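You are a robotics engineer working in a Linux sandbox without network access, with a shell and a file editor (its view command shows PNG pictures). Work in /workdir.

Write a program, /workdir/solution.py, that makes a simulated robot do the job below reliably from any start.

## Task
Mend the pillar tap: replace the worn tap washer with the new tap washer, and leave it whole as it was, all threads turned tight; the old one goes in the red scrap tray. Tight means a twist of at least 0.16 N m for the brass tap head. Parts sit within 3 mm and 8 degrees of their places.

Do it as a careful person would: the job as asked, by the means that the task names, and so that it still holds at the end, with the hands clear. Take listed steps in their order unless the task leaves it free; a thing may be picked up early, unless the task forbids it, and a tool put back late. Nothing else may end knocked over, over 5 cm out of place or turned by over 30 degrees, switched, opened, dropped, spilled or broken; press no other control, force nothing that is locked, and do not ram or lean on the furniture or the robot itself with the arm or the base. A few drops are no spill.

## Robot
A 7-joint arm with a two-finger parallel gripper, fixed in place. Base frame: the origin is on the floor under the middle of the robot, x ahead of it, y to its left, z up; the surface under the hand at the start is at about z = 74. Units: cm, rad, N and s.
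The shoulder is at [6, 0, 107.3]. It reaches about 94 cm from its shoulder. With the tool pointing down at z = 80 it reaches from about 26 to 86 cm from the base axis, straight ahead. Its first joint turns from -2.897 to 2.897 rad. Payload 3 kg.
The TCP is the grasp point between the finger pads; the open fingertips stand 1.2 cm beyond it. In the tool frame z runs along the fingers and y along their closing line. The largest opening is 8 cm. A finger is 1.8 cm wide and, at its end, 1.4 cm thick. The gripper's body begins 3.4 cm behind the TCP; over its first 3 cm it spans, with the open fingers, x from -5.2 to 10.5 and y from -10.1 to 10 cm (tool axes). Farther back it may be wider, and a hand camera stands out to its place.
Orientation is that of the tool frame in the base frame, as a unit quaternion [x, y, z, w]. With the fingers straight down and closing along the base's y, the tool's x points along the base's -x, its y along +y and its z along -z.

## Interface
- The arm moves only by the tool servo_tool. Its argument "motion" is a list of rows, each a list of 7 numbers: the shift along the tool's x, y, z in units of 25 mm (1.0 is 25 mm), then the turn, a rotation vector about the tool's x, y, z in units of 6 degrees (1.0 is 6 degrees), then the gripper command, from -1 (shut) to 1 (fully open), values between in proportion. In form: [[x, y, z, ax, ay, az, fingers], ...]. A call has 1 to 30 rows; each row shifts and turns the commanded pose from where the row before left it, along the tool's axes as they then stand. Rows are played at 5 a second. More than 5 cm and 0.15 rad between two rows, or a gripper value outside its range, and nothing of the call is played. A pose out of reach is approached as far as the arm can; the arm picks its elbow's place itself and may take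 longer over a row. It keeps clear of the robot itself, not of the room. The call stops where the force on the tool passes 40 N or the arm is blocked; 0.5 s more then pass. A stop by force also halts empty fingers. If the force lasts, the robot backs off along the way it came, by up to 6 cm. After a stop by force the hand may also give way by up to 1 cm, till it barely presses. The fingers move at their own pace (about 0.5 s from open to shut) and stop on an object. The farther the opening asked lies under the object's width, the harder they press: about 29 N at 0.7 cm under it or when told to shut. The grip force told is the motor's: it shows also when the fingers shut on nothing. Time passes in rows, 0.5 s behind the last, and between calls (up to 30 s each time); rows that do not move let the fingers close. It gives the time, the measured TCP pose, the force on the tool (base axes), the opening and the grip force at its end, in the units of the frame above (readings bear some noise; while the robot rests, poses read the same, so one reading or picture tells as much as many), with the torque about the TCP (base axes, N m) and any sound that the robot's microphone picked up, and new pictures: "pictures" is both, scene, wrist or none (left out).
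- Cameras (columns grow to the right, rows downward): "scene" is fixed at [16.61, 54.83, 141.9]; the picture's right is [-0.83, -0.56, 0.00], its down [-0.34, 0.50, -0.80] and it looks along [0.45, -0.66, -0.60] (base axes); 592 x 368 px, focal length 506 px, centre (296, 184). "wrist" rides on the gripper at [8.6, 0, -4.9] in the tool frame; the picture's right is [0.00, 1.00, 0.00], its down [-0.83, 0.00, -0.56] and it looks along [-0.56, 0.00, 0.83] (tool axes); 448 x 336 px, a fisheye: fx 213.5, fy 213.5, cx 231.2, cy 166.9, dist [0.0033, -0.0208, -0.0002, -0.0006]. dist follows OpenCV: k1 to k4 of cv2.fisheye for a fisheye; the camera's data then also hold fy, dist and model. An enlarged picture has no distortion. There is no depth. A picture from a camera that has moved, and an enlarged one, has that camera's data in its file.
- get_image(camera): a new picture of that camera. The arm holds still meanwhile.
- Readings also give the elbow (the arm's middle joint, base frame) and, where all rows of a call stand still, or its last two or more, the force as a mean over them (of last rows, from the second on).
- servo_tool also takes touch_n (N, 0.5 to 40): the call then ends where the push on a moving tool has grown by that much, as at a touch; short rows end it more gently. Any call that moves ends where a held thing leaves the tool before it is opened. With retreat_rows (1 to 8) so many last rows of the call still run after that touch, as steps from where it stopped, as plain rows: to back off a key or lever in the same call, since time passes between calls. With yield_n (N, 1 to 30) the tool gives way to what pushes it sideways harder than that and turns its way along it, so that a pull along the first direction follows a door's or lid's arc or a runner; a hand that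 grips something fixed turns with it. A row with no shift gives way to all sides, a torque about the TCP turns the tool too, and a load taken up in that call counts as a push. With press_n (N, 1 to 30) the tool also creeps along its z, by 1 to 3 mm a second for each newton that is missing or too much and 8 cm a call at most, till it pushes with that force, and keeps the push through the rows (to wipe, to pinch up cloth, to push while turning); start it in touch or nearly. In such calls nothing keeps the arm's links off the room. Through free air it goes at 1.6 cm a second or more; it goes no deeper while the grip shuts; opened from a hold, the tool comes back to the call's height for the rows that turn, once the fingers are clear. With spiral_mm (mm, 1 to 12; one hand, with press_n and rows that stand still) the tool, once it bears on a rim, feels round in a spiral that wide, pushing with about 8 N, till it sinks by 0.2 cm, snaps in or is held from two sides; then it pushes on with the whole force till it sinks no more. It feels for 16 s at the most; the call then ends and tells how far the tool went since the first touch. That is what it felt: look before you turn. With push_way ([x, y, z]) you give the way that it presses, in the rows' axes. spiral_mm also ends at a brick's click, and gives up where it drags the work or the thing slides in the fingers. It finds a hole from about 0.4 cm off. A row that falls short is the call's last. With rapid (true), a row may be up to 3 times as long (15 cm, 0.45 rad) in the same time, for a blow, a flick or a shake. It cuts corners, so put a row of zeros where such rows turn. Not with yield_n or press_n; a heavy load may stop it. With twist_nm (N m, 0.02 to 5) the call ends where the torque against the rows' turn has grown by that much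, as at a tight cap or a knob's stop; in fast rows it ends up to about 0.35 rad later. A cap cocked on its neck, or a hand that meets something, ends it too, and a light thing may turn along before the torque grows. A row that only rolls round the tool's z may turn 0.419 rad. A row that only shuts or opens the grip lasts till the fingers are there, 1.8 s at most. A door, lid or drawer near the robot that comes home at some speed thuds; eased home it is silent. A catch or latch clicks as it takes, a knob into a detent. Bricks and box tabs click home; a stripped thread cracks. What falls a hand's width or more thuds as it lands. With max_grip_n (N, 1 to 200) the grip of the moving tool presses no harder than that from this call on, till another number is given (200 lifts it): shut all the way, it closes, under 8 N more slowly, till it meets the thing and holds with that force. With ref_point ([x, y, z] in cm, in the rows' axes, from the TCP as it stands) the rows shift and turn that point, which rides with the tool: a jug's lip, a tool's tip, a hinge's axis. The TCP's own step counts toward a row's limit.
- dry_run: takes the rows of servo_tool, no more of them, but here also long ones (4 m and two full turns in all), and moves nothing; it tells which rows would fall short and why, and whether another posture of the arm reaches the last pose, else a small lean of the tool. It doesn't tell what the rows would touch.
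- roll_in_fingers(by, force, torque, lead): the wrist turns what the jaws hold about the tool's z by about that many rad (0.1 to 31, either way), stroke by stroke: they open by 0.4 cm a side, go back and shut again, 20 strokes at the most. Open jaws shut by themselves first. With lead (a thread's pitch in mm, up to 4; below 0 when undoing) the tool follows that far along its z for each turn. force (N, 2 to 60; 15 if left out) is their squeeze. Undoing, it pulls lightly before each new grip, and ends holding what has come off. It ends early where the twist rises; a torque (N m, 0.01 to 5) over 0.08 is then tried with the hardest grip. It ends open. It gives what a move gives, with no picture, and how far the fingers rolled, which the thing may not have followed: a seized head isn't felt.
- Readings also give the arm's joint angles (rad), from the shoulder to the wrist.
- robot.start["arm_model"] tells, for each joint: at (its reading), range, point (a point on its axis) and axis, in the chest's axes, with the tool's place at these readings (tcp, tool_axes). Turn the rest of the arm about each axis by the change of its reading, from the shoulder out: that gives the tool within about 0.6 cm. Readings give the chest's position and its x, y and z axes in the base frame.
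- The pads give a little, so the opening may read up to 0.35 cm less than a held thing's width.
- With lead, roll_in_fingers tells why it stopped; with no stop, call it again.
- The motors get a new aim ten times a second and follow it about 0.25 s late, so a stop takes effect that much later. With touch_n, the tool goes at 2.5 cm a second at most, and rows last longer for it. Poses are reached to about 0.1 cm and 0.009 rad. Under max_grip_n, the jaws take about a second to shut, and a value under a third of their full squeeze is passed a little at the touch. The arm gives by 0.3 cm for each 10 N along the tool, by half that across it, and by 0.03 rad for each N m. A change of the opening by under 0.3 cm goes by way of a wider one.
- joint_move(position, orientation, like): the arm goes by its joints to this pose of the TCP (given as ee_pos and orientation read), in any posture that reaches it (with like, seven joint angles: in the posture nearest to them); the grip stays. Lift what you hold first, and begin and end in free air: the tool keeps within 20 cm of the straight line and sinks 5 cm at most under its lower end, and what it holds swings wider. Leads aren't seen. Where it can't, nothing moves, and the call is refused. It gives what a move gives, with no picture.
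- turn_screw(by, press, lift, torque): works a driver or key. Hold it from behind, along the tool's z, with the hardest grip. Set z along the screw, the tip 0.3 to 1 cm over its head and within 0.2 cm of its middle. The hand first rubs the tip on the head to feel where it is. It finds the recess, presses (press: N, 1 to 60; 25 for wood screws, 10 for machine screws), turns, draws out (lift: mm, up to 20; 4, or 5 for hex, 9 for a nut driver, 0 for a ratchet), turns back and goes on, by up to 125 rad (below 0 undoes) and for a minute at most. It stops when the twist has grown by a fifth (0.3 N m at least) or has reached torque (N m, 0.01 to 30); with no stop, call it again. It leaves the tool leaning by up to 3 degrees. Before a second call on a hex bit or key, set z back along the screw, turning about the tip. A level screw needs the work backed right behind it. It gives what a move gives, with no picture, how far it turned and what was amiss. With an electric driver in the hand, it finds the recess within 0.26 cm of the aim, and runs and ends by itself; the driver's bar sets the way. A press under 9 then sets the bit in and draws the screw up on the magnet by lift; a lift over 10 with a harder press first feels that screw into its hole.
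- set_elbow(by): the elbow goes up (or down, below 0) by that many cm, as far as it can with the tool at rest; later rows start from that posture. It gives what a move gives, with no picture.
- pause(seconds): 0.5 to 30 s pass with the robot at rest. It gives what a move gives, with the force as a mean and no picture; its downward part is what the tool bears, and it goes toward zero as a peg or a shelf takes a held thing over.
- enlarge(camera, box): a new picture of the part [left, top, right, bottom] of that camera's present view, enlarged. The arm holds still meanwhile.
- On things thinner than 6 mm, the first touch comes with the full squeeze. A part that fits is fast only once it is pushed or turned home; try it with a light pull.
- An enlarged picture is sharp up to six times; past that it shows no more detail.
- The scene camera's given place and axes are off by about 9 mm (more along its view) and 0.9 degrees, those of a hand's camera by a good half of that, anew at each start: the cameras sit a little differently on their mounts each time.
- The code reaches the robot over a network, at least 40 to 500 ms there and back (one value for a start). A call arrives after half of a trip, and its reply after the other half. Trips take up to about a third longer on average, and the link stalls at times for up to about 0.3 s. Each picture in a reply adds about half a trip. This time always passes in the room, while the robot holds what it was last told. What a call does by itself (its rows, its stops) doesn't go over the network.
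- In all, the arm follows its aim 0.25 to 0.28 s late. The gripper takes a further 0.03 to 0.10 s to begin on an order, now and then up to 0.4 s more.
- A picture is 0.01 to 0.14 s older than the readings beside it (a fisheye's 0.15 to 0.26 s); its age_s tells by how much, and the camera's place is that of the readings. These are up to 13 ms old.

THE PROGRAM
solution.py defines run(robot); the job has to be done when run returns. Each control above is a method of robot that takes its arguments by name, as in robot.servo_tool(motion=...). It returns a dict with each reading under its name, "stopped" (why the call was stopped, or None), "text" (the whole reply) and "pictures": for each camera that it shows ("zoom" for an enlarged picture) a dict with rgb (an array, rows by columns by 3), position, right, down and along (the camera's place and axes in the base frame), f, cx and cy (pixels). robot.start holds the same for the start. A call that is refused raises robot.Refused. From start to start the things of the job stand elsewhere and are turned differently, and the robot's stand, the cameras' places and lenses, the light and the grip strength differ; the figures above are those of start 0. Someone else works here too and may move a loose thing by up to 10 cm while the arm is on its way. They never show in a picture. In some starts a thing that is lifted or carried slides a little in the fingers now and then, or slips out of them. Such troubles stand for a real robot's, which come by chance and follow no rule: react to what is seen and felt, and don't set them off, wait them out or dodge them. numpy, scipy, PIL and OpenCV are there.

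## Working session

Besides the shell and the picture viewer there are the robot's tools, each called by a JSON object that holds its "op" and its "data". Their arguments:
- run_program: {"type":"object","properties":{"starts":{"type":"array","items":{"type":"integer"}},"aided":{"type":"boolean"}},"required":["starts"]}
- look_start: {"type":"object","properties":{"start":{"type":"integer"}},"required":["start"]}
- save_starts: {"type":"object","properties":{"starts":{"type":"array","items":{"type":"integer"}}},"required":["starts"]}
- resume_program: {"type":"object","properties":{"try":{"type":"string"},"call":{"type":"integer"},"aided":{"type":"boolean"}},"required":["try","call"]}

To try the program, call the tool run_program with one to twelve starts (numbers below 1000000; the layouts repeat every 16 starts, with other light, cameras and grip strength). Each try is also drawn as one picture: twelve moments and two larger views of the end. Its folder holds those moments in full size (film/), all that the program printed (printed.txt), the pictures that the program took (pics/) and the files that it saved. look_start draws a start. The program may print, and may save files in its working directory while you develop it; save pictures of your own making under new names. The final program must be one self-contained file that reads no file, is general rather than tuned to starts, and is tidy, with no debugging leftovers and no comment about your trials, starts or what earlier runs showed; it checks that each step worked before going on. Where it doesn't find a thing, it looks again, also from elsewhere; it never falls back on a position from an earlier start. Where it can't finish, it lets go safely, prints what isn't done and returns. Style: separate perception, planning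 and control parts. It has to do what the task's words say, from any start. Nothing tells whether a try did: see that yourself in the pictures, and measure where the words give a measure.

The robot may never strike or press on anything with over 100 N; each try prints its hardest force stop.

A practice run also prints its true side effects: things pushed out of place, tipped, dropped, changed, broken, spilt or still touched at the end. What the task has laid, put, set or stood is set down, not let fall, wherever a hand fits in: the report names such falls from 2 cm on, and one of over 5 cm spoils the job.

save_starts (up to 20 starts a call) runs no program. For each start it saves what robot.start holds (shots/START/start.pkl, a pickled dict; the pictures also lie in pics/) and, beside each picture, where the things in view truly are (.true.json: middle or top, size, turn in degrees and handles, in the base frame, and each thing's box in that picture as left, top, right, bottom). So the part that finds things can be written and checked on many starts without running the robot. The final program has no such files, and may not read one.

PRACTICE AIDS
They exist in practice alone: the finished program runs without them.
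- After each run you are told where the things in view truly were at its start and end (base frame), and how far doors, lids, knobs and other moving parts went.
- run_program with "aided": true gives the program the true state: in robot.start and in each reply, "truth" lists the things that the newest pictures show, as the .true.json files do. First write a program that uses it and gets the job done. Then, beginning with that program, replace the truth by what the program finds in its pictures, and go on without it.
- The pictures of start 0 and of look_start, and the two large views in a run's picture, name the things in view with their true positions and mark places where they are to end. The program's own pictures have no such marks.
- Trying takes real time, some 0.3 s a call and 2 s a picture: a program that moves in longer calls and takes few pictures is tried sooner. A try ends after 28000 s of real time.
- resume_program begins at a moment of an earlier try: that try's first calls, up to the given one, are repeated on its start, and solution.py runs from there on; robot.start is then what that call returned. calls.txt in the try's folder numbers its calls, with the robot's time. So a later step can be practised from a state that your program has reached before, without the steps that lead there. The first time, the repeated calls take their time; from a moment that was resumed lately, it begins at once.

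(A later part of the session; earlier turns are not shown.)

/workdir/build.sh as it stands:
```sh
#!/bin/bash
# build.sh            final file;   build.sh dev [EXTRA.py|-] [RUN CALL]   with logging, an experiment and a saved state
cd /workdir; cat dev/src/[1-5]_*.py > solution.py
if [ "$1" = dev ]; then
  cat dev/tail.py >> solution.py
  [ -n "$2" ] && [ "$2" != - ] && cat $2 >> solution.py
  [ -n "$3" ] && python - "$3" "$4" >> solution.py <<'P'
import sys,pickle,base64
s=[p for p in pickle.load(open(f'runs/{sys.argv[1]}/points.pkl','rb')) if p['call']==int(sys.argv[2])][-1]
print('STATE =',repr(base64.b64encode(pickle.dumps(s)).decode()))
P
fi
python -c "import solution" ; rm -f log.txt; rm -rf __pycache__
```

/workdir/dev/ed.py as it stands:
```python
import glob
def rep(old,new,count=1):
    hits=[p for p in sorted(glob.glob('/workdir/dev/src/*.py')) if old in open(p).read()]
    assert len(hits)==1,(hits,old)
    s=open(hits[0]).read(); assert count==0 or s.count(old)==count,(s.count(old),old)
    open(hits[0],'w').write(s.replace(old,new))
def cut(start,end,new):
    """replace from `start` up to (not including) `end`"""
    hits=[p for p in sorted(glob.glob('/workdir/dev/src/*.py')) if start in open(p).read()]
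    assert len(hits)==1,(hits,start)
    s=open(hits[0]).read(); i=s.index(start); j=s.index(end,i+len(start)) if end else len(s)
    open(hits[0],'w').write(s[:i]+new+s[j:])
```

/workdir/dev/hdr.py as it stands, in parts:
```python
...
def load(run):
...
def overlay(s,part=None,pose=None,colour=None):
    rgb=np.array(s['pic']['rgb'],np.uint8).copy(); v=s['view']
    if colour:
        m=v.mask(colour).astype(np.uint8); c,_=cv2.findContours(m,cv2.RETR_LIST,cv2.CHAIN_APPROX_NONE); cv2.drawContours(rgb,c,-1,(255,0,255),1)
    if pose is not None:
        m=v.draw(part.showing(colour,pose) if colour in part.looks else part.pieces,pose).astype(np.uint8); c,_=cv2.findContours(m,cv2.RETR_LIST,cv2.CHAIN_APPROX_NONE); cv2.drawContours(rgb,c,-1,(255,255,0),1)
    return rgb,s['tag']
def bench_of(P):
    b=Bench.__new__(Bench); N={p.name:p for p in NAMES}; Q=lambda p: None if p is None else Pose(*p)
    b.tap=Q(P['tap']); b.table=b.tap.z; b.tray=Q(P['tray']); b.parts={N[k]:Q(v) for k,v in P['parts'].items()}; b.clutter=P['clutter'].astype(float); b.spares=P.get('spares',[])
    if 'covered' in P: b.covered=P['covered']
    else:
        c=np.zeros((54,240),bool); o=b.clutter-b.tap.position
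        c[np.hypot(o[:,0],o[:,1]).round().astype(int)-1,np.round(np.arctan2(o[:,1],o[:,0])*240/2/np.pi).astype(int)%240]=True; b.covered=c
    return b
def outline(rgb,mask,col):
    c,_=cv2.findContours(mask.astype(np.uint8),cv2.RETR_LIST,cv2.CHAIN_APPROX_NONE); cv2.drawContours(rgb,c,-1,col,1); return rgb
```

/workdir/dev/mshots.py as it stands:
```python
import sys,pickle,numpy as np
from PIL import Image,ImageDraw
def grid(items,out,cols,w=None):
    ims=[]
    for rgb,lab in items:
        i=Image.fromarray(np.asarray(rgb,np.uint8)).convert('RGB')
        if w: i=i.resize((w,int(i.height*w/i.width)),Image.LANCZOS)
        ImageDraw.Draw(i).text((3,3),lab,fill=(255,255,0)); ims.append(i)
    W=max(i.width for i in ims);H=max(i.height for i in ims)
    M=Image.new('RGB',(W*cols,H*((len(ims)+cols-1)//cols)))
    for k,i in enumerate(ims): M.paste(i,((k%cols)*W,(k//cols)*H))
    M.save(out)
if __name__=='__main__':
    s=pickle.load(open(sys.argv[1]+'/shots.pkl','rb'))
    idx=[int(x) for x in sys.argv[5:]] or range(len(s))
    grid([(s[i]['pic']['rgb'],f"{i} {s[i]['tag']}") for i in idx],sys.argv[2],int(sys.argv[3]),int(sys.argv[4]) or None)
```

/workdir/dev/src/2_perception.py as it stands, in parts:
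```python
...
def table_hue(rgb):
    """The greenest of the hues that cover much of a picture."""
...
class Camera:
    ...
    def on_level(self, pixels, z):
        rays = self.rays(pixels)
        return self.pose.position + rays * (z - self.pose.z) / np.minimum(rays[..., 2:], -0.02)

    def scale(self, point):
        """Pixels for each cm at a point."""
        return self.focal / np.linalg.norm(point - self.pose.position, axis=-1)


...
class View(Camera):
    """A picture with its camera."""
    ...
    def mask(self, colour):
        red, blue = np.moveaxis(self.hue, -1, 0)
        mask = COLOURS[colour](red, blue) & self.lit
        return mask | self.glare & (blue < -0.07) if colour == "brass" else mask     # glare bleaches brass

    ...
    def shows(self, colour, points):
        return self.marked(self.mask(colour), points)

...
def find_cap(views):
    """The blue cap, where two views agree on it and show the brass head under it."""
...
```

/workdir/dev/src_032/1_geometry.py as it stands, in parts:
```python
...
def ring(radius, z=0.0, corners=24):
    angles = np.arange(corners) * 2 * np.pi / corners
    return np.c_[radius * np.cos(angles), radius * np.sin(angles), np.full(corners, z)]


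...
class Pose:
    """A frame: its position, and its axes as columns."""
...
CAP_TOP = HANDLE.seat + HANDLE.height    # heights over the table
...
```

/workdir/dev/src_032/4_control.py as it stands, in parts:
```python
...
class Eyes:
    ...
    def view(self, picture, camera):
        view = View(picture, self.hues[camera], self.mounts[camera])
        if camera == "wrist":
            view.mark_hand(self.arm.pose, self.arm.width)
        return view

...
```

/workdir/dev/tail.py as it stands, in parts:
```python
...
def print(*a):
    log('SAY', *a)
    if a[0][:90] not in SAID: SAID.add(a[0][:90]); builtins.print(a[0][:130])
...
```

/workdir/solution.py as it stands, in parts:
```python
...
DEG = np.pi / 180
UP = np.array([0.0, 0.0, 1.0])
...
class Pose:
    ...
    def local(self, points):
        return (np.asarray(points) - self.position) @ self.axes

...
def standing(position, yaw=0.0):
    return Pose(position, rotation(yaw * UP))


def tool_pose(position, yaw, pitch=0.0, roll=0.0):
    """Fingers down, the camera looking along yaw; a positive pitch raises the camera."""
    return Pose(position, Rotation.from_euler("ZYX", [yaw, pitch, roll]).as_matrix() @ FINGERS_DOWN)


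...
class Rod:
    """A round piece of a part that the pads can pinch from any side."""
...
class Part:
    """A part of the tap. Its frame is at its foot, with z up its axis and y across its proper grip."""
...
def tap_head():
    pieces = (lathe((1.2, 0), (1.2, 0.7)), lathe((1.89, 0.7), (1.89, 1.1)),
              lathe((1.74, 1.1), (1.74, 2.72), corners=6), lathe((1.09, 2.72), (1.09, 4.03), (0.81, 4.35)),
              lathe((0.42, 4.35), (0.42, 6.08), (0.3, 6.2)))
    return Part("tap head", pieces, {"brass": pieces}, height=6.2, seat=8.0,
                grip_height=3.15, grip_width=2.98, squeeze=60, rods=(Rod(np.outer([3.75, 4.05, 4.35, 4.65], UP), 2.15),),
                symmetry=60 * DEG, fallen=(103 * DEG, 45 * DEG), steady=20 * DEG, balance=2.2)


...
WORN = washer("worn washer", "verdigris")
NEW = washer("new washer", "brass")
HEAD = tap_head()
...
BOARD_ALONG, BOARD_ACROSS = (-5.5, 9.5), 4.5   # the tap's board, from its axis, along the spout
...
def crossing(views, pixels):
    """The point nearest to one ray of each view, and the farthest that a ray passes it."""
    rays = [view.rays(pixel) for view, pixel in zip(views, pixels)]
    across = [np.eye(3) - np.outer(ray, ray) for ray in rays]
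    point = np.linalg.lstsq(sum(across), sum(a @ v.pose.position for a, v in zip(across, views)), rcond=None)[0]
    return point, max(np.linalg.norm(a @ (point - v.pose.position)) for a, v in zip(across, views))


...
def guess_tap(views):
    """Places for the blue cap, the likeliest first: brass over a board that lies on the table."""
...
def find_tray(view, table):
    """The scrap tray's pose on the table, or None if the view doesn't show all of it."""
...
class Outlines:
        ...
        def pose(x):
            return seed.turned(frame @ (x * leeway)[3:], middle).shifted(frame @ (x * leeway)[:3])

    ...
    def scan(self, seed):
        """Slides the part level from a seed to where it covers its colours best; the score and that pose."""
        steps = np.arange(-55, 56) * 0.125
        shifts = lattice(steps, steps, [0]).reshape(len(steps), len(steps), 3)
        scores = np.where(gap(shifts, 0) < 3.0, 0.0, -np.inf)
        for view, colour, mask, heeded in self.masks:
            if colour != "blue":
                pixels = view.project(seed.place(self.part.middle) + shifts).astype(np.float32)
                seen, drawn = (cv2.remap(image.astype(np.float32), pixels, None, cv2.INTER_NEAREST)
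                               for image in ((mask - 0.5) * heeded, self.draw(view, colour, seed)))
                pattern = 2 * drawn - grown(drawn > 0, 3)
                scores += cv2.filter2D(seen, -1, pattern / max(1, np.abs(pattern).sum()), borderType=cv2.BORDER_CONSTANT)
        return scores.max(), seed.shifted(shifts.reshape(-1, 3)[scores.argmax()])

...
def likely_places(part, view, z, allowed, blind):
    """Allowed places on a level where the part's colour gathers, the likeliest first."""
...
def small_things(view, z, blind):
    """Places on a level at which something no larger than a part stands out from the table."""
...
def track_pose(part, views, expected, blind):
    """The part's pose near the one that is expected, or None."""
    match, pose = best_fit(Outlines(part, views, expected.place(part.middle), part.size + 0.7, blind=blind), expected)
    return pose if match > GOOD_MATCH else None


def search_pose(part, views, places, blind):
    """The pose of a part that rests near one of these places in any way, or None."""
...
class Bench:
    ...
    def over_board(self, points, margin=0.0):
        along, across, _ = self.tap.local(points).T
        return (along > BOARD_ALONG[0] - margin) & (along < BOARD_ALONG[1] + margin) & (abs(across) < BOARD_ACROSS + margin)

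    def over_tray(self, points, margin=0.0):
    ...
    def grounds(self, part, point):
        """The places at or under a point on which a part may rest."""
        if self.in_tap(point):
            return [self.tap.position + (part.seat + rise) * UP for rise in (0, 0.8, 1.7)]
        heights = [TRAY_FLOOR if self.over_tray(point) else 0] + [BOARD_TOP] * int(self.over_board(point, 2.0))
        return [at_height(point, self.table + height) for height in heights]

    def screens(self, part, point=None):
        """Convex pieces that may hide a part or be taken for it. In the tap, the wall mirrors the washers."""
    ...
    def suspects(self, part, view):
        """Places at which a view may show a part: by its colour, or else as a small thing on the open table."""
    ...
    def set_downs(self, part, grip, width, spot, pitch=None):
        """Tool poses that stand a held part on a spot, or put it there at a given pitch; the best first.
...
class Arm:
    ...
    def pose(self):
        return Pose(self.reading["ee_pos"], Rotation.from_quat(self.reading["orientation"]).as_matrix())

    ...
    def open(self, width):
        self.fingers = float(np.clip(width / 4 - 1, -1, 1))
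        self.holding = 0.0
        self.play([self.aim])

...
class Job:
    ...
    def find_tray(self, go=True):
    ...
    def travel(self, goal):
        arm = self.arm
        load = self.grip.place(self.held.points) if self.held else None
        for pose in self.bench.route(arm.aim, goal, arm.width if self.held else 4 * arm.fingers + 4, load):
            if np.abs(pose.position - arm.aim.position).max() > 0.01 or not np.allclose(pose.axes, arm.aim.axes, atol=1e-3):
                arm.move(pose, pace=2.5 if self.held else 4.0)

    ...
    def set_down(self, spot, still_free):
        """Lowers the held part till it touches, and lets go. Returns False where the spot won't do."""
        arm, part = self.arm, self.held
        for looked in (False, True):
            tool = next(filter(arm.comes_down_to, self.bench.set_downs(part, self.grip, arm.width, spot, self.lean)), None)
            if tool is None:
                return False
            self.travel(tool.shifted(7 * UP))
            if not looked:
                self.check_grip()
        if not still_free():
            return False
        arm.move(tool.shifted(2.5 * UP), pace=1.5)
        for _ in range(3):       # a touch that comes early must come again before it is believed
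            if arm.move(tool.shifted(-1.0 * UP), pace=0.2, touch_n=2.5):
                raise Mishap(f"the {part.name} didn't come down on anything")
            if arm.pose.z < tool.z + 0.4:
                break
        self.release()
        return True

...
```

```bash
cd /workdir && python - <<'P'
import sys; sys.path.insert(0,'dev')
from ed import *
rep('''    return Part("tap head", pieces, {"brass": pieces}, height=6.2, seat=8.0,
                grip_height=3.15, grip_width=2.98, squeeze=60, rods=(Rod(np.outer([3.75, 4.05, 4.35, 4.65], UP), 2.15),),
''','''    gland = Rod(np.outer([3.75, 4.05, 4.35, 4.65], UP), 2.15)
    return Part("tap head", pieces, {"brass": pieces}, height=6.2, seat=8.0,
                grip_height=3.15, grip_width=2.98, squeeze=60, rods=(gland,),
''')
rep('''                scores += cv2.filter2D(seen, -1, pattern / max(1, np.abs(pattern).sum()), borderType=cv2.BORDER_CONSTANT)
''','''                pattern /= max(1, np.abs(pattern).sum())
                scores += cv2.filter2D(seen, -1, pattern, borderType=cv2.BORDER_CONSTANT)
''')
rep('''        return (along > BOARD_ALONG[0] - margin) & (along < BOARD_ALONG[1] + margin) & (abs(across) < BOARD_ACROSS + margin)
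''','''        lengthwise = (along > BOARD_ALONG[0] - margin) & (along < BOARD_ALONG[1] + margin)
        return lengthwise & (abs(across) < BOARD_ACROSS + margin)
''')
rep('''            if np.abs(pose.position - arm.aim.position).max() > 0.01 or not np.allclose(pose.axes, arm.aim.axes, atol=1e-3):
''','''            shift, turn = np.abs(pose.position - arm.aim.position).max(), np.abs(pose.axes - arm.aim.axes).max()
            if shift > 0.01 or turn > 1e-3:
''')
rep('''            tool = next(filter(arm.comes_down_to, self.bench.set_downs(part, self.grip, arm.width, spot, self.lean)), None)
''','''            options = self.bench.set_downs(part, self.grip, arm.width, spot, self.lean)
            tool = next(filter(arm.comes_down_to, options), None)
''')
rep('''        if tool_pose(tool.position, 0).axes[:, 2] @ tool.axes[:, 2] < np.cos(8 * DEG) or \\
                np.linalg.norm(home.local(tool.position) - part.grip_height * UP) > 0.7:
''','''        upright = -tool.axes[2, 2] > np.cos(8 * DEG)
        if not upright or np.linalg.norm(home.local(tool.position) - part.grip_height * UP) > 0.7:
''')
P
bash build.sh; awk 'length>120{print NR": "length}' solution.py; grep -n "pattern = " -B3 -A4 solution.py
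cat > /tmp/chk.py <<'P'
exec(open('/workdir/dev/hdr.py').read())
import time
for run,calls in (('032_start49',(496,499)),('030_start30',(324,327))):
    S,P=load(run); b=bench_of(P)
    vs=[s for s in S if s['call'] in calls]
    print(run,[s['tag'] for s in vs])
    views=[s['view'] for s in vs]
    cen=[np.array(np.shape(v.lit)[::-1])/2 for v in views]
    near,miss=crossing(views,cen); print(near,miss)
    for part in (WORN,NEW):
        t=time.time(); p=search_pose(part,views,b.grounds(part,near),[])
        print(part.name, None if p is None else (p.position,round(p.tilt/DEG)),round(time.time()-t,1))
# empty masks
v=S[0]['view']; v.hue[:]=0; v.glare[:]=False
print(likely_places(NEW,v,75,b.is_open,[]), small_things(v,75,[]), b.suspects(HEAD,v))
print(search_pose(NEW,[v,v],[np.array([50,0,74.])],[]), track_pose(HEAD,[v,v],standing([50,0,74]),[]), find_tray(v,74), guess_tap([v]))
P
python /tmp/chk.py
```

```text
564-                pixels = view.project(seed.place(self.part.middle) + shifts).astype(np.float32)
565-                seen, drawn = (cv2.remap(image.astype(np.float32), pixels, None, cv2.INTER_NEAREST)
566-                               for image in ((mask - 0.5) * heeded, self.draw(view, colour, seed)))
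567:                pattern = 2 * drawn - grown(drawn > 0, 3)
568-                pattern /= max(1, np.abs(pattern).sum())
569-                scores += cv2.filter2D(seen, -1, pattern, borderType=cv2.BORDER_CONSTANT)
570-        return scores.max(), seed.shifted(shifts.reshape(-1, 3)[scores.argmax()])
571-
032_start49 ['496 zoom', '499 zoom']
[60.92 40.18 74.75] 0.012702069801822315
worn washer None 0.4
new washer (array([60.84, 39.02, 75.42]), 108) 2.0
030_start30 ['324 zoom', '327 zoom']
[48.04 53.49 83.53] 0.021523567541964394
worn washer None 0.9
new washer None 2.1
[] [] []
None None None []
```

```bash
cd /workdir && cat > /tmp/chk.py <<'P'
exec(open('/workdir/dev/hdr.py').read())
import time
S,P=load('030_start30'); b=bench_of(P); b.parts={}
vs=[s for s in S if s['call'] in (324,327)]
views=[s['view'] for s in vs]
cen=[np.array(np.shape(v.lit)[::-1])/2 for v in views]
near,miss=crossing(views,cen); print(near,miss,b.tap.position)
for part in (WORN,NEW):
    t=time.time(); p=search_pose(part,views,b.grounds(part,near),b.screens(part,near))
    print(part.name, None if p is None else (p.position,round(p.tilt/DEG)),round(time.time()-t,1))
grid([overlay(s,NEW,p,'brass') for s in vs],'/tmp/g.png') if False else None
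P
python /tmp/chk.py; grep -n "def grid" -A14 dev/mshots.py; grep -n "#" solution.py | grep -v "^.*# [=-]" | cut -c1-170
```

```text
[48.04 53.49 83.53] 0.021523567541964394 [48.   53.59 73.99]
worn washer None 1.0
new washer (array([48.  , 53.45, 81.19]), 0) 2.5
3:def grid(items,out,cols,w=None):
4-    ims=[]
5-    for rgb,lab in items:
6-        i=Image.fromarray(np.asarray(rgb,np.uint8)).convert('RGB')
7-        if w: i=i.resize((w,int(i.height*w/i.width)),Image.LANCZOS)
8-        ImageDraw.Draw(i).text((3,3),lab,fill=(255,255,0)); ims.append(i)
9-    W=max(i.width for i in ims);H=max(i.height for i in ims)
10-    M=Image.new('RGB',(W*cols,H*((len(ims)+cols-1)//cols)))
11-    for k,i in enumerate(ims): M.paste(i,((k%cols)*W,(k//cols)*H))
12-    M.save(out)
13-if __name__=='__main__':
14-    s=pickle.load(open(sys.argv[1]+'/shots.pkl','rb'))
15-    idx=[int(x) for x in sys.argv[5:]] or range(len(s))
16-    grid([(s[i]['pic']['rgb'],f"{i} {s[i]['tag']}") for i in idx],sys.argv[2],int(sys.argv[3]),int(sys.argv[4]) or None)
20:WRIST_RANGE = (-105 * DEG, 195 * DEG)   # the tool's yaw, from the line of the arm
149:    points: np.ndarray   # places for the pads on its axis
157:    pieces: tuple        # convex pieces, by their corners
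158:    looks: dict          # colour: the pieces that show in it
160:    seat: float          # height of its foot over the table, in the whole tap
165:    symmetry: float      # the turn after which it is the same again
166:    fallen: tuple        # the tilts at which it can lie, the usual one first
167:    steady: float        # let go at less than this tilt, it comes to stand upright
168:    balance: float       # height of its centre of mass
169:    sole: tuple = ()     # pieces of another colour, which hide the rest from below
170:    upended: dict = None  # its looks when upside down, if they differ
221:    # Whichever half of the chrome faces down mirrors the table, so less of it shows than there is.
238:TABLE_GUESS = 74.0                       # only until the tap has been measured
239:CAP_TOP = HANDLE.seat + HANDLE.height    # heights over the table
243:BOARD_ALONG, BOARD_ACROSS = (-5.5, 9.5), 4.5   # the tap's board, from its axis, along the spout
249:# The hand's body, rear block, camera and wrist, as boxes in the tool's frame.
264:# Colours are told by log(red / green) and log(blue / green), taken from those of the
265:# table, which removes the brightness and the camera's colour cast.
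361:        return mask | self.glare & (blue < -0.07) if colour == "brass" else mask     # glare bleaches brass
501:COARSE, FINE = (0.4, 0.1, 0.03), (0.08, 0.03)    # the misses, in cm, past which an edge point counts less
583:        if colour != "blue" and cap_shows:      # the cap vouches for it, whatever grey lies behind
587:        if sole.any():                          # it counts half, as any colour but the table's will do
630:    stem_up = outlines.part.sole and seed.tilt < 15 * DEG       # a stem's tip tells little of a tilt
646:    upright = [seed for seed in seeds[4:] if seed.tilt < DEG]     # in the tap, these are half hidden and score low
695:    if outlines.match(slid) < 0.85 and colour != "blue":      # the cap is too small to show a swing
706:REACH = (33.0, 83.0)     # from the base's axis, at the table
709:LOOK_HEIGHT = 13.0       # of the tool over the table
710:HIGH = 32.0              # clear of the leaflets
711:PITCHES = np.array([-34, -25, -15, 0, 15, 30, 40, 50]) * DEG    # as far as the hand can lean at the table
797:    width: float = None      # at which the fingers should stop; None where the part turns as they shut
808:        self.tap = tap                    # at the table under its axis, x along the spout
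920:        turn = yaw - bearing(tool.position)     # a leaning hand is easiest across the line of the arm
1057:        self.holding = 0.0       # the width of what is held
1175:PATIENCE = 25            # the weight of mishaps after which a step is given up
1176:TIGHT = 0.36             # N m; well over the least that counts as tight
1181:        self.troubles = (Mishap, robot.Refused, ValueError, cv2.error)    # the last two: a picture that makes no sense
1185:        self.homes = {}      # part: its pose in the whole tap
1186:        self.lost = {}       # part: where it was last known to be
1187:        self.held = None     # the part in the hand,
1188:        self.grip = None     # its pose in the tool's frame,
1189:        self.lean = None     # and, where that pose is unsure, the pitch at which it was picked up
1190:        self.dropped = set()  # parts that have fallen to where they are
1191:        self.foiled = []     # tool poses at which a grip has failed
1192:        self.doubted = []    # places from which a part has seemed to move
1342:                self.fit_new_washer()      # sees that it is still seated
1430:        bench.parts[part] = standing(bench.tap.position + (part.seat + 1) * UP, yaw)    # most in the way there
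1488:        least = 0.2 if part is HANDLE and pose.tilt > np.pi / 2 else 0.5    # bare chrome mirrors the fingers
1558:        miss = grasp.tool.local(arm.pose.position) * [part is not HANDLE, 0, 1]    # the pads centre the part
1600:            spots = spots[gap(spots, self.arm.aim.position) > 7]     # it won't be easier to stand up where it lay
1629:        for _ in range(3):       # a touch that comes early must come again before it is believed
```

{"op": "run_program", "data": {"starts": [100,101,102,103,104,105,106,107,108,109,110,111]}}

```text
start 100: the program ran to its end; ended at 587 s after 432 calls; force stops 0; side effects: none; picture: runs/033_start100/film.png
truly, at the start (base frame, cm): new tap washer middle [45.9, 43.9, 75.7], turned -61.0 degrees; brass tap head middle [47.9, 53.6, 85.1], turned -45.0 degrees; cross handle middle [47.9, 53.6, 88.2], turned -45.0 degrees; scrap tray top [61.6, 43.3, 74.4], turned -49.0 degrees
truly, at the end (base frame, cm): brass tap head middle [47.9, 53.6, 85.1], turned -45.0 degrees; cross handle middle [47.9, 53.6, 88.2], turned -45.0 degrees; worn tap washer middle [61.6, 43.4, 76.1], turned 31.0 degrees; scrap tray top [61.7, 43.3, 74.4], turned -49.0 degrees; red scrap tray middle [61.7, 43.3, 74.9], turned -49.0 degrees; trap body middle [72.6, 30.9, 77.6], turned 45.0 degrees; red seal middle [65.3, 22.1, 74.6], turned -45.0 degrees; tap leaflet middle [57.9, 74.1, 87.3], turned -40.0 degrees; trap bottom middle [79.8, 23.2, 76.6], turned -45.0 degrees; black sealing ring middle [72.7, 16.1, 75.2], turned -45.0 degrees; seal rest middle [72.7, 16.1, 74.5], turned -45.0 degrees
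While trying to put the new washer in: the new washer has moved
The tap is mended.

start 101: the program ran to its end; ended at 760 s after 584 calls; force stops 0; side effects: none; picture: runs/033_start101/film.png
truly, at the start (base frame, cm): new tap washer middle [77.5, 23.4, 75.7], turned -39.0 degrees; brass tap head middle [66.8, 34.0, 85.1], turned -90.0 degrees; cross handle middle [66.8, 34.0, 88.2], turned -90.0 degrees; scrap tray top [47.5, 28.6, 74.4], turned 103.0 degrees; red seal middle [56.8, -0.5, 74.6], turned -90.0 degrees; red scrap tray middle [47.5, 28.6, 74.9], turned 103.0 degrees
truly, at the end (base frame, cm): brass tap head middle [66.8, 34.0, 85.1], turned 91.0 degrees; cross handle middle [66.8, 34.0, 88.2], turned -90.0 degrees; worn tap washer middle [47.5, 28.6, 76.1], turned -88.0 degrees; scrap tray top [47.6, 28.6, 74.4], turned 103.0 degrees; red scrap tray middle [47.6, 28.6, 74.9], turned 103.0 degrees
While trying to take the head out: the part slipped out of the fingers
While trying to screw the head in tight: the part slid in the fingers
While trying to screw the head in tight: the part slipped out of the fingers
The tap is mended.

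start 102: the program ran to its end; ended at 775 s after 480 calls; force stops 0; side effects: none; picture: runs/033_start102/film.png
truly, at the start (base frame, cm): new tap washer middle [38.4, 61.8, 75.7], turned -128.0 degrees; brass tap head middle [47.9, 67.7, 85.1], turned -45.0 degrees; cross handle middle [47.9, 67.7, 88.2], turned -45.0 degrees; scrap tray top [44.2, 47.5, 74.4], turned -23.0 degrees
truly, at the end (base frame, cm): brass tap head middle [47.9, 67.7, 85.1], turned -43.0 degrees; cross handle middle [47.9, 67.7, 88.2], turned -135.0 degrees; worn tap washer middle [44.2, 47.5, 76.1], turned -44.0 degrees; scrap tray top [44.3, 47.5, 74.4], turned -23.0 degrees; red scrap tray middle [44.3, 47.5, 74.9], turned -23.0 degrees; red seal middle [65.3, 36.3, 74.6], turned -45.0 degrees; trap body middle [72.6, 45.1, 77.6], turned 45.0 degrees
While trying to push the handle on: the part slipped out of the fingers
While trying to push the handle on: the part slipped out of the fingers
While trying to push the handle on: the handle has moved
The tap is mended.

start 103: the program ran to its end; ended at 695 s after 428 calls; force stops 0; side effects: none; picture: runs/033_start103/film.png
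truly, at the start (base frame, cm): new tap washer middle [53.0, 17.7, 75.7], turned -16.0 degrees; brass tap head middle [66.8, 9.0, 85.1], turned -90.0 degrees; cross handle middle [66.8, 9.0, 88.2], turned -90.0 degrees; scrap tray top [49.8, 1.2, 74.4], turned -117.0 degrees; red scrap tray middle [49.8, 1.2, 74.9], turned -117.0 degrees; red seal middle [56.8, -25.5, 74.6], turned -90.0 degrees; trap body middle [68.2, -24.5, 77.6], turned 0.0 degrees; black sealing ring middle [57.8, -35.0, 75.2], turned -90.0 degrees; seal rest middle [57.8, -35.0, 74.5], turned -90.0 degrees; trap bottom middle [67.8, -35.0, 76.6], turned -90.0 degrees
truly, at the end (base frame, cm): brass tap head middle [66.8, 9.0, 85.1], turned -90.0 degrees; cross handle middle [66.8, 9.0, 88.2], turned -90.0 degrees; worn tap washer middle [49.8, 1.4, 76.1], turned -102.0 degrees; scrap tray top [49.9, 1.2, 74.4], turned -117.0 degrees; red scrap tray middle [49.9, 1.2, 74.9], turned -117.0 degrees; red seal middle [56.8, -25.5, 74.6], turned -90.0 degrees; trap body middle [68.2, -24.5, 77.6], turned 0.0 degrees
The tap is mended.

start 104: the program ran to its end; ended at 715 s after 416 calls; force stops 0; side effects: none; picture: runs/033_start104/film.png
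truly, at the start (base frame, cm): new tap washer middle [41.3, 54.6, 75.7], turned 171.0 degrees; brass tap head middle [51.5, 50.1, 85.1], turned -45.0 degrees; cross handle middle [51.5, 50.1, 88.2], turned -45.0 degrees; scrap tray top [49.2, 35.3, 74.4], turned -40.0 degrees; red scrap tray middle [49.2, 35.3, 74.9], turned -40.0 degrees
truly, at the end (base frame, cm): brass tap head middle [51.5, 50.1, 85.1], turned -45.0 degrees; cross handle middle [51.5, 50.1, 88.2], turned -45.0 degrees; worn tap washer middle [49.3, 35.4, 76.1], turned -53.0 degrees; scrap tray top [49.2, 35.3, 74.4], turned -40.0 degrees; red scrap tray middle [49.2, 35.3, 74.9], turned -40.0 degrees; tap leaflet middle [64.1, 60.4, 87.3], turned -50.0 degrees; trap body middle [76.2, 27.4, 77.6], turned 45.0 degrees; red seal middle [68.8, 18.6, 74.6], turned -45.0 degrees
The tap is mended.

start 105: the program ran to its end; ended at 582 s after 446 calls; force stops 0; side effects: none; picture: runs/033_start105/film.png
truly, at the start (base frame, cm): new tap washer middle [27.9, 49.4, 75.7], turned 52.0 degrees; brass tap head middle [47.9, 53.6, 85.1], turned -45.0 degrees; cross handle middle [47.9, 53.6, 88.2], turned -45.0 degrees; scrap tray top [47.5, 36.7, 74.4], turned -63.0 degrees; red scrap tray middle [47.5, 36.7, 74.9], turned -63.0 degrees
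truly, at the end (base frame, cm): brass tap head middle [47.9, 53.6, 85.1], turned 134.0 degrees; cross handle middle [47.9, 53.6, 88.2], turned -45.0 degrees; worn tap washer middle [47.6, 36.8, 76.1], turned -54.0 degrees; scrap tray top [47.6, 36.7, 74.4], turned -63.0 degrees; red scrap tray middle [47.6, 36.7, 74.9], turned -63.0 degrees; trap body middle [72.6, 30.9, 77.6], turned 45.0 degrees; red seal middle [65.3, 22.1, 74.6], turned -45.0 degrees; tap leaflet middle [70.3, 65.0, 87.3], turned -43.0 degrees
While trying to screw the head in tight: the tap head has moved
The tap is mended.

start 106: the program ran to its end; ended at 998 s after 688 calls; force stops 0; side effects: none; picture: runs/033_start106/film.png
truly, at the start (base frame, cm): new tap washer middle [34.7, 62.3, 75.7], turned -127.0 degrees; brass tap head middle [51.5, 57.1, 85.1], turned -45.0 degrees; cross handle middle [51.5, 57.1, 88.2], turned -45.0 degrees; scrap tray top [54.0, 39.6, 74.4], turned -64.0 degrees
truly, at the end (base frame, cm): brass tap head middle [51.5, 57.1, 85.1], turned -47.0 degrees; cross handle middle [51.5, 57.1, 88.2], turned 44.0 degrees; worn tap washer middle [53.8, 39.7, 76.1], turned -55.0 degrees; scrap tray top [54.0, 39.7, 74.4], turned -64.0 degrees; red scrap tray middle [54.0, 39.7, 74.9], turned -64.0 degrees; trap body middle [76.2, 34.5, 77.6], turned 45.0 degrees; red seal middle [68.8, 25.7, 74.6], turned -45.0 degrees; black sealing ring middle [76.2, 19.7, 75.2], turned -45.0 degrees; seal rest middle [76.2, 19.7, 74.5], turned -45.0 degrees; tap leaflet middle [64.6, 73.1, 87.3], turned -51.0 degrees; trap bottom middle [83.3, 26.7, 76.6], turned -45.0 degrees
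While trying to take the handle off: the part slipped out of the fingers
While trying to put the new washer in: the part slipped out of the fingers
While trying to push the handle on: the part slipped out of the fingers
While trying to push the handle on: the part slipped out of the fingers
While trying to push the handle on: the part slipped out of the fingers
The tap is mended.

start 107: the program ran to its end; ended at 694 s after 435 calls; force stops 0; side effects: none; picture: runs/033_start107/film.png
truly, at the start (base frame, cm): new tap washer middle [25.8, 68.1, 75.7], turned 27.0 degrees; brass tap head middle [47.9, 60.7, 85.1], turned -45.0 degrees; cross handle middle [47.9, 60.7, 88.2], turned -45.0 degrees; scrap tray top [54.4, 40.1, 74.4], turned -54.0 degrees; red scrap tray middle [54.4, 40.1, 74.9], turned -54.0 degrees
truly, at the end (base frame, cm): brass tap head middle [47.9, 60.7, 85.1], turned -45.0 degrees; cross handle middle [47.9, 60.7, 88.2], turned -46.0 degrees; worn tap washer middle [54.4, 40.3, 76.1], turned -63.0 degrees; scrap tray top [54.4, 40.2, 74.4], turned -54.0 degrees; red scrap tray middle [54.4, 40.2, 74.9], turned -54.0 degrees; trap body middle [72.6, 38.0, 77.6], turned 45.0 degrees; red seal middle [65.3, 29.2, 74.6], turned -45.0 degrees; black sealing ring middle [72.7, 23.2, 75.2], turned -45.0 degrees; seal rest middle [72.7, 23.2, 74.5], turned -45.0 degrees; trap bottom middle [79.8, 30.3, 76.6], turned -45.0 degrees
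While trying to put the new washer in: the new washer has moved
The tap is mended.

start 108: the program ran to its end; ended at 587 s after 462 calls; force stops 0; side effects: none; picture: runs/033_start108/film.png
truly, at the start (base frame, cm): new tap washer middle [49.5, 66.8, 75.7], turned 49.0 degrees; brass tap head middle [51.5, 57.1, 85.1], turned -45.0 degrees; cross handle middle [51.5, 57.1, 88.2], turned -45.0 degrees; scrap tray top [64.0, 42.4, 74.4], turned -31.0 degrees
truly, at the end (base frame, cm): brass tap head middle [51.5, 57.1, 85.1], turned -45.0 degrees; cross handle middle [51.5, 57.1, 88.2], turned -45.0 degrees; worn tap washer middle [64.0, 42.5, 76.1], turned -15.0 degrees; scrap tray top [64.0, 42.5, 74.4], turned -31.0 degrees; red scrap tray middle [64.0, 42.5, 74.9], turned -31.0 degrees; trap body middle [76.2, 34.5, 77.6], turned 45.0 degrees; red seal middle [68.8, 25.7, 74.6], turned -45.0 degrees; tap leaflet middle [65.0, 72.4, 87.3], turned -44.0 degrees; trap bottom middle [83.3, 26.7, 76.6], turned -45.0 degrees; black sealing ring middle [76.2, 19.7, 75.2], turned -45.0 degrees; seal rest middle [76.2, 19.7, 74.5], turned -45.0 degrees
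While trying to screw the head in tight: the part slid in the fingers
The tap is mended.

start 109: the program ran to its end; ended at 1398 s after 1435 calls; force stops 0; side effects: none; picture: runs/033_start109/film.png
truly, at the start (base frame, cm): new tap washer middle [43.8, 53.2, 75.7], turned -37.0 degrees; brass tap head middle [44.4, 64.2, 85.1], turned -45.0 degrees; cross handle middle [44.4, 64.2, 88.2], turned -45.0 degrees; scrap tray top [49.7, 44.7, 74.4], turned -62.0 degrees; red seal middle [61.7, 32.7, 74.6], turned -45.0 degrees; black sealing ring middle [69.2, 26.7, 75.2], turned -45.0 degrees; seal rest middle [69.2, 26.7, 74.5], turned -45.0 degrees; trap body middle [69.1, 41.5, 77.6], turned 45.0 degrees; red scrap tray middle [49.7, 44.7, 74.9], turned -62.0 degrees; trap bottom middle [76.2, 33.8, 76.6], turned -45.0 degrees
truly, at the end (base frame, cm): new tap washer middle [43.8, 53.2, 75.7], turned -37.0 degrees; brass tap head middle [44.4, 64.2, 85.1], turned -45.0 degrees; cross handle middle [44.4, 64.2, 88.2], turned -45.0 degrees; scrap tray top [49.7, 44.7, 74.4], turned -62.0 degrees; tap leaflet middle [57.6, 81.2, 87.3], turned -33.0 degrees; red scrap tray middle [49.7, 44.7, 74.9], turned -62.0 degrees; trap body middle [69.1, 41.5, 77.6], turned 45.0 degrees
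While trying to find the tap: the blue cap doesn't show from close by
While trying to find the tap: the blue cap doesn't show from close by
While trying to find the tap: the blue cap doesn't show from close by
While trying to find the tap: the blue cap doesn't show from close by
While trying to find the tap: the blue cap doesn't show from close by
While trying to find the tap: the blue cap doesn't show from close by
While trying to find the tap: the blue cap doesn't show from close by
While trying to find the tap: the blue cap doesn't show from close by
While trying to find the tap: the blue cap doesn't show from close by
While trying to find the tap: the blue cap doesn't show from close by
While trying to find the tap: the blue cap doesn't show from close by
While trying to find the tap: the blue cap doesn't show from close by
While trying to find the tap: the blue cap doesn't show from close by
While trying to find the tap: the blue cap doesn't show from close by
While trying to find the tap: the blue cap doesn't show from close by
While trying to find the tap: the blue cap doesn't show from close by
While trying to find the tap: the blue cap doesn't show from close by
While trying to find the tap: the blue cap doesn't show from close by
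While trying to find the tap: the blue cap doesn't show from close by
While trying to find the tap: the blue cap doesn't show from close by
While trying to find the tap: the blue cap doesn't show from close by
While trying to find the tap: the blue cap doesn't show from close by
While trying to find the tap: the blue cap doesn't show from close by
While trying to find the tap: the blue cap doesn't show from close by
While trying to find the tap: the blue cap doesn't show from close by
Not done: find the tap; take the handle off; take the head out; put the worn washer in the scrap tray; put the new washer in; screw the head in tight; push the handle on; see that the worn washer is still in the tray

start 110: the program ran to its end; ended at 580 s after 431 calls; force stops 0; side effects: none; picture: runs/033_start110/film.png
truly, at the start (base frame, cm): new tap washer middle [30.6, 48.6, 75.7], turned -93.0 degrees; brass tap head middle [47.9, 53.6, 85.1], turned -45.0 degrees; cross handle middle [47.9, 53.6, 88.2], turned -45.0 degrees; scrap tray top [55.2, 37.4, 74.4], turned -80.0 degrees
truly, at the end (base frame, cm): brass tap head middle [47.9, 53.6, 85.1], turned -44.0 degrees; cross handle middle [47.9, 53.6, 88.2], turned -135.0 degrees; worn tap washer middle [55.1, 37.5, 76.1], turned -42.0 degrees; scrap tray top [55.2, 37.5, 74.4], turned -80.0 degrees; red scrap tray middle [55.2, 37.5, 74.9], turned -80.0 degrees; trap body middle [72.6, 30.9, 77.6], turned 45.0 degrees; red seal middle [65.3, 22.1, 74.6], turned -45.0 degrees; black sealing ring middle [72.7, 16.1, 75.2], turned -45.0 degrees; trap bottom middle [79.8, 23.2, 76.6], turned -45.0 degrees; seal rest middle [72.7, 16.1, 74.5], turned -45.0 degrees
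While trying to push the handle on: the part slipped out of the fingers
The tap is mended.

start 111: the program ran to its end; ended at 640 s after 473 calls; force stops 0; side effects: none; picture: runs/033_start111/film.png
truly, at the start (base frame, cm): new tap washer middle [41.9, 67.2, 75.7], turned -18.0 degrees; brass tap head middle [47.9, 53.6, 85.1], turned -45.0 degrees; cross handle middle [47.9, 53.6, 88.2], turned -45.0 degrees; scrap tray top [63.0, 45.6, 74.4], turned -35.0 degrees; red seal middle [65.3, 22.1, 74.6], turned -45.0 degrees; red scrap tray middle [63.0, 45.6, 74.9], turned -35.0 degrees
truly, at the end (base frame, cm): brass tap head middle [47.9, 53.6, 85.1], turned -165.0 degrees; cross handle middle [47.9, 53.6, 88.2], turned -46.0 degrees; worn tap washer middle [63.1, 45.5, 76.1], turned -70.0 degrees; scrap tray top [63.1, 45.6, 74.4], turned -35.0 degrees; tap leaflet middle [72.2, 61.9, 87.3], turned -45.0 degrees; red scrap tray middle [63.1, 45.6, 74.9], turned -35.0 degrees; trap body middle [72.6, 30.9, 77.6], turned 45.0 degrees; red seal middle [65.3, 22.1, 74.6], turned -45.0 degrees; trap bottom middle [79.8, 23.2, 76.6], turned -45.0 degrees; black sealing ring middle [72.7, 16.1, 75.2], turned -45.0 degrees; seal rest middle [72.7, 16.1, 74.5], turned -45.0 degrees
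While trying to screw the head in tight: the part slipped out of the fingers
The tap is mended.
```

```bash
cd /workdir && ls runs/033_start109/ runs/033_start109/pics | head -60; head -70 runs/033_start109/calls.txt | cut -c1-200
```

```text
runs/033_start109/:
calls.txt
film
film.png
pics
printed.txt
solution.py

runs/033_start109/pics:
000_scene.json
000_scene.png
000_wrist.json
000_wrist.png
001_wrist.json
001_wrist.png
002_scene.json
002_scene.png
005_wrist.json
005_wrist.png
008_wrist.json
008_wrist.png
011_wrist.json
011_wrist.png
016_zoom.json
016_zoom.png
022_zoom.json
022_zoom.png
027_zoom.json
027_zoom.png
033_zoom.json
033_zoom.png
038_zoom.json
038_zoom.png
044_zoom.json
044_zoom.png
050_zoom.json
050_zoom.png
057_zoom.json
057_zoom.png
063_zoom.json
063_zoom.png
064_wrist.json
064_wrist.png
065_scene.json
065_scene.png
068_wrist.json
068_wrist.png
071_wrist.json
071_wrist.png
074_wrist.json
074_wrist.png
079_zoom.json
079_zoom.png
085_zoom.json
085_zoom.png
090_zoom.json
090_zoom.png
096_zoom.json
096_zoom.png
1003_zoom.json
1 0.1 s get_image
2 0.3 s get_image
3 1.2 s servo_tool
4 4.4 s servo_tool
5 4.5 s get_image
6 7.4 s servo_tool
7 7.5 s get_image
8 12.6 s servo_tool
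9 12.7 s get_image
10 13.2 s dry_run
11 14.2 s servo_tool
12 15.8 s servo_tool
13 16.8 s pause
14 16.9 s enlarge
15 17.1 s dry_run
16 19.9 s servo_tool
17 21.3 s servo_tool
18 22.4 s pause
19 22.5 s enlarge
20 22.7 s dry_run
21 25.6 s servo_tool
22 26.7 s pause
23 26.8 s enlarge
24 27.0 s dry_run
25 28.1 s servo_tool
26 29.9 s servo_tool
27 31.0 s pause
28 31.1 s enlarge
29 31.2 s dry_run
30 33.3 s servo_tool
31 34.2 s servo_tool
32 35.3 s pause
33 35.4 s enlarge
34 35.6 s dry_run
35 37.2 s servo_tool
36 38.1 s servo_tool
37 39.2 s pause
38 39.3 s enlarge
39 39.5 s dry_run
40 40.5 s servo_tool
41 42.4 s servo_tool
42 43.5 s pause
43 43.6 s enlarge
44 43.8 s dry_run
45 43.9 s dry_run
46 47.0 s servo_tool
47 47.9 s servo_tool
48 49.1 s pause
49 49.2 s enlarge
50 49.4 s dry_run
51 52.2 s servo_tool
52 53.0 s servo_tool
53 54.1 s pause
54 54.2 s enlarge
55 54.4 s get_image
56 54.6 s get_image
57 56.3 s servo_tool
58 58.1 s servo_tool
59 58.2 s get_image
60 61.0 s servo_tool
61 61.1 s get_image
62 66.2 s servo_tool
63 66.3 s get_image
64 66.8 s dry_run
65 67.6 s servo_tool
66 68.6 s servo_tool
67 69.7 s pause
68 69.8 s enlarge
69 70.0 s dry_run
70 72.9 s servo_tool
```

View /workdir/runs/033_start109/film.png

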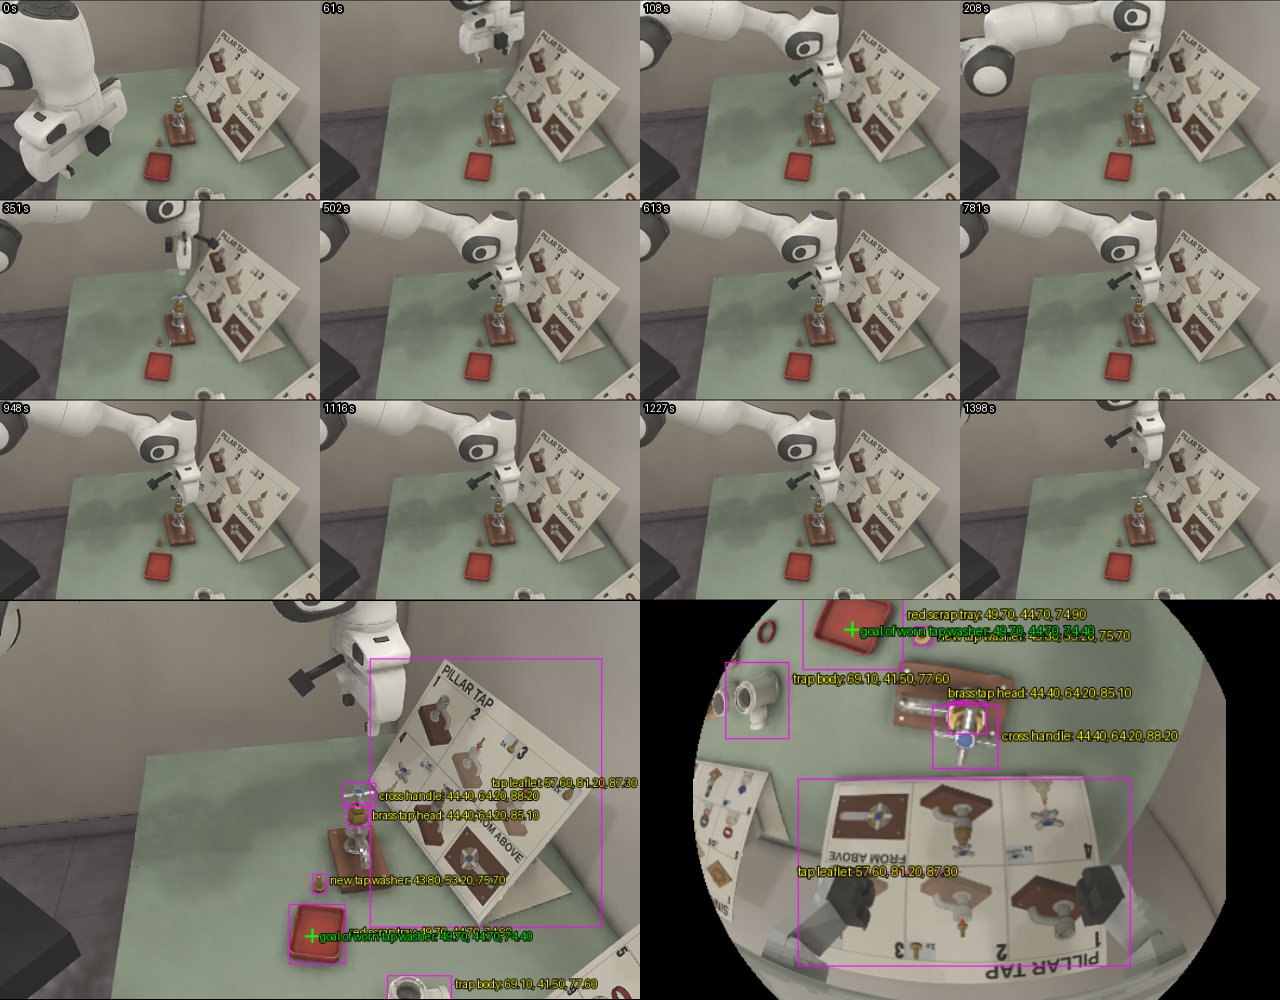

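```bash
cd /workdir && cat runs/033_start109/pics/016_zoom.json; echo; cat runs/033_start109/pics/000_wrist.json; cat >> dev/hdr.py <<'P'
import json
from PIL import Image
def pics(run,kind='',lo=0,hi=10**6):
    d=glob.glob(f'/workdir/runs/{run}*')[0]; out=[]
    for f in sorted(glob.glob(d+'/pics/*.png'),key=lambda f:int(f.split('/')[-1].split('_')[0])):
        n=int(f.split('/')[-1].split('_')[0])
        if kind in f.split('/')[-1] and lo<=n<=hi:
            p=json.load(open(f[:-3]+'json')); p['rgb']=np.array(Image.open(f).convert('RGB')); p['n']=n; out.append(p)
    return out
P
cat > /tmp/a.py <<'P'
exec(open('/workdir/dev/hdr.py').read())
w=pics('033_start109','wrist',0,0)[0]; print(list(w))
hue=table_hue(w['rgb']); print(hue)
items=[]
for p in pics('033_start109','zoom',0,63):
    v=View(p,hue,Pose([0,0,0])); rgb=p['rgb'].copy(); outline(rgb,v.mask('blue'),(255,0,255)); items.append((rgb,str(p['n'])))
    contours,_=cv2.findContours(v.mask("blue").astype(np.uint8),cv2.RETR_EXTERNAL,cv2.CHAIN_APPROX_NONE)
    c=max(contours,key=len); rim=v.on_level(c[:,0],89.1)[:,:2]
    m=np.linalg.lstsq(np.c_[2*rim,np.ones(len(rim))],(rim**2).sum(1),rcond=None)[0][:2]; r=np.linalg.norm(rim-m,axis=1)
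    print(p['n'],len(c),m,round(r.mean(),3),round(r.std(),3))
grid(items,'/tmp/g.png',3,420)
P
python /tmp/a.py
```

```text
{"position": [50.56, 59.03, 107.05], "right": [-0.7012, -0.7129, 0.0027], "down": [-0.5888, 0.5814, 0.5615], "along": [-0.4019, 0.3921, -0.8274], "f": 1122.9, "cx": 230.9, "cy": 455.2, "age_s": 0.198}
{"position": [43.24, 19.76, 112.23], "right": [0.0004, 1.0, 0.001], "down": [0.827, -0.0008, 0.5622], "along": [0.5622, 0.0006, -0.827], "f": 213.5, "cx": 231.2, "cy": 166.9, "fy": 213.5, "dist": [0.0033, -0.0208, -0.0002, -0.0006], "model": "fisheye", "age_s": 0.212}['position', 'right', 'down', 'along', 'f', 'cx', 'cy', 'fy', 'dist', 'model', 'age_s', 'rgb', 'n']
[-0.04 -0.15]
16 236 [44.9  63.22] 0.711 0.005
22 213 [45.2  64.23] 0.731 0.008
27 225 [44.67 63.48] 0.732 0.007
33 232 [44.44 63.17] 0.706 0.005
38 228 [43.87 63.75] 0.719 0.008
44 206 [43.58 63.49] 0.679 0.01
50 226 [43.98 64.05] 0.728 0.006
57 195 [44.16 64.68] 0.709 0.013
63 209 [43.96 63.99] 0.735 0.008
```

```bash
cd /workdir && cat > /tmp/a.py <<'P'
exec(open('/workdir/dev/hdr.py').read())
w=pics('033_start109','wrist',0,0)[0]
hue=table_hue(w['rgb']); print(hue)
ps=pics('033_start109','wrist',5,11)
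views=[View(p,hue,Pose([0,0,0])) for p in ps]
print('cap',find_cap(views))
for pair in itertools.combinations(views, 2):
    for blobs in itertools.product(*(view.blobs("blue", 8) for view in pair)):
        cap, miss = crossing(pair, [pixel for pixel, _ in blobs])
        head = cap + ring(1.2, HEAD.seat + 1.5 - CAP_TOP)
        if miss<1.5: print([views.index(v) for v in pair],cap,round(miss,2),[(round(area / view.scale(cap) ** 2,2), round(view.shows("brass", head).mean(),2)) for view, (_, area) in zip(pair, blobs)])
items=[(outline(p['rgb'].copy(),v.mask('blue'),(255,0,255)),str(p['n'])) for p,v in zip(ps,views)]
for p in pics('033_start109','zoom',0,63):
    items.append((p['rgb'],str(p['n'])))
grid(items,'/tmp/g.png',4,400)
P
python /tmp/a.py
```

```text
[-0.04 -0.15]
cap [44.47 65.02 87.68]
[0, 1] [44.47 65.02 87.68] 0.23 [(np.float64(0.92), np.float64(0.88)), (np.float64(1.17), np.float64(0.33))]
[0, 2] [44.53 64.07 88.21] 0.45 [(np.float64(0.87), np.float64(0.92)), (np.float64(1.44), np.float64(0.25))]
[1, 2] [44.59 64.76 86.13] 0.38 [(np.float64(1.32), np.float64(0.42)), (np.float64(1.7), np.float64(0.29))]
```

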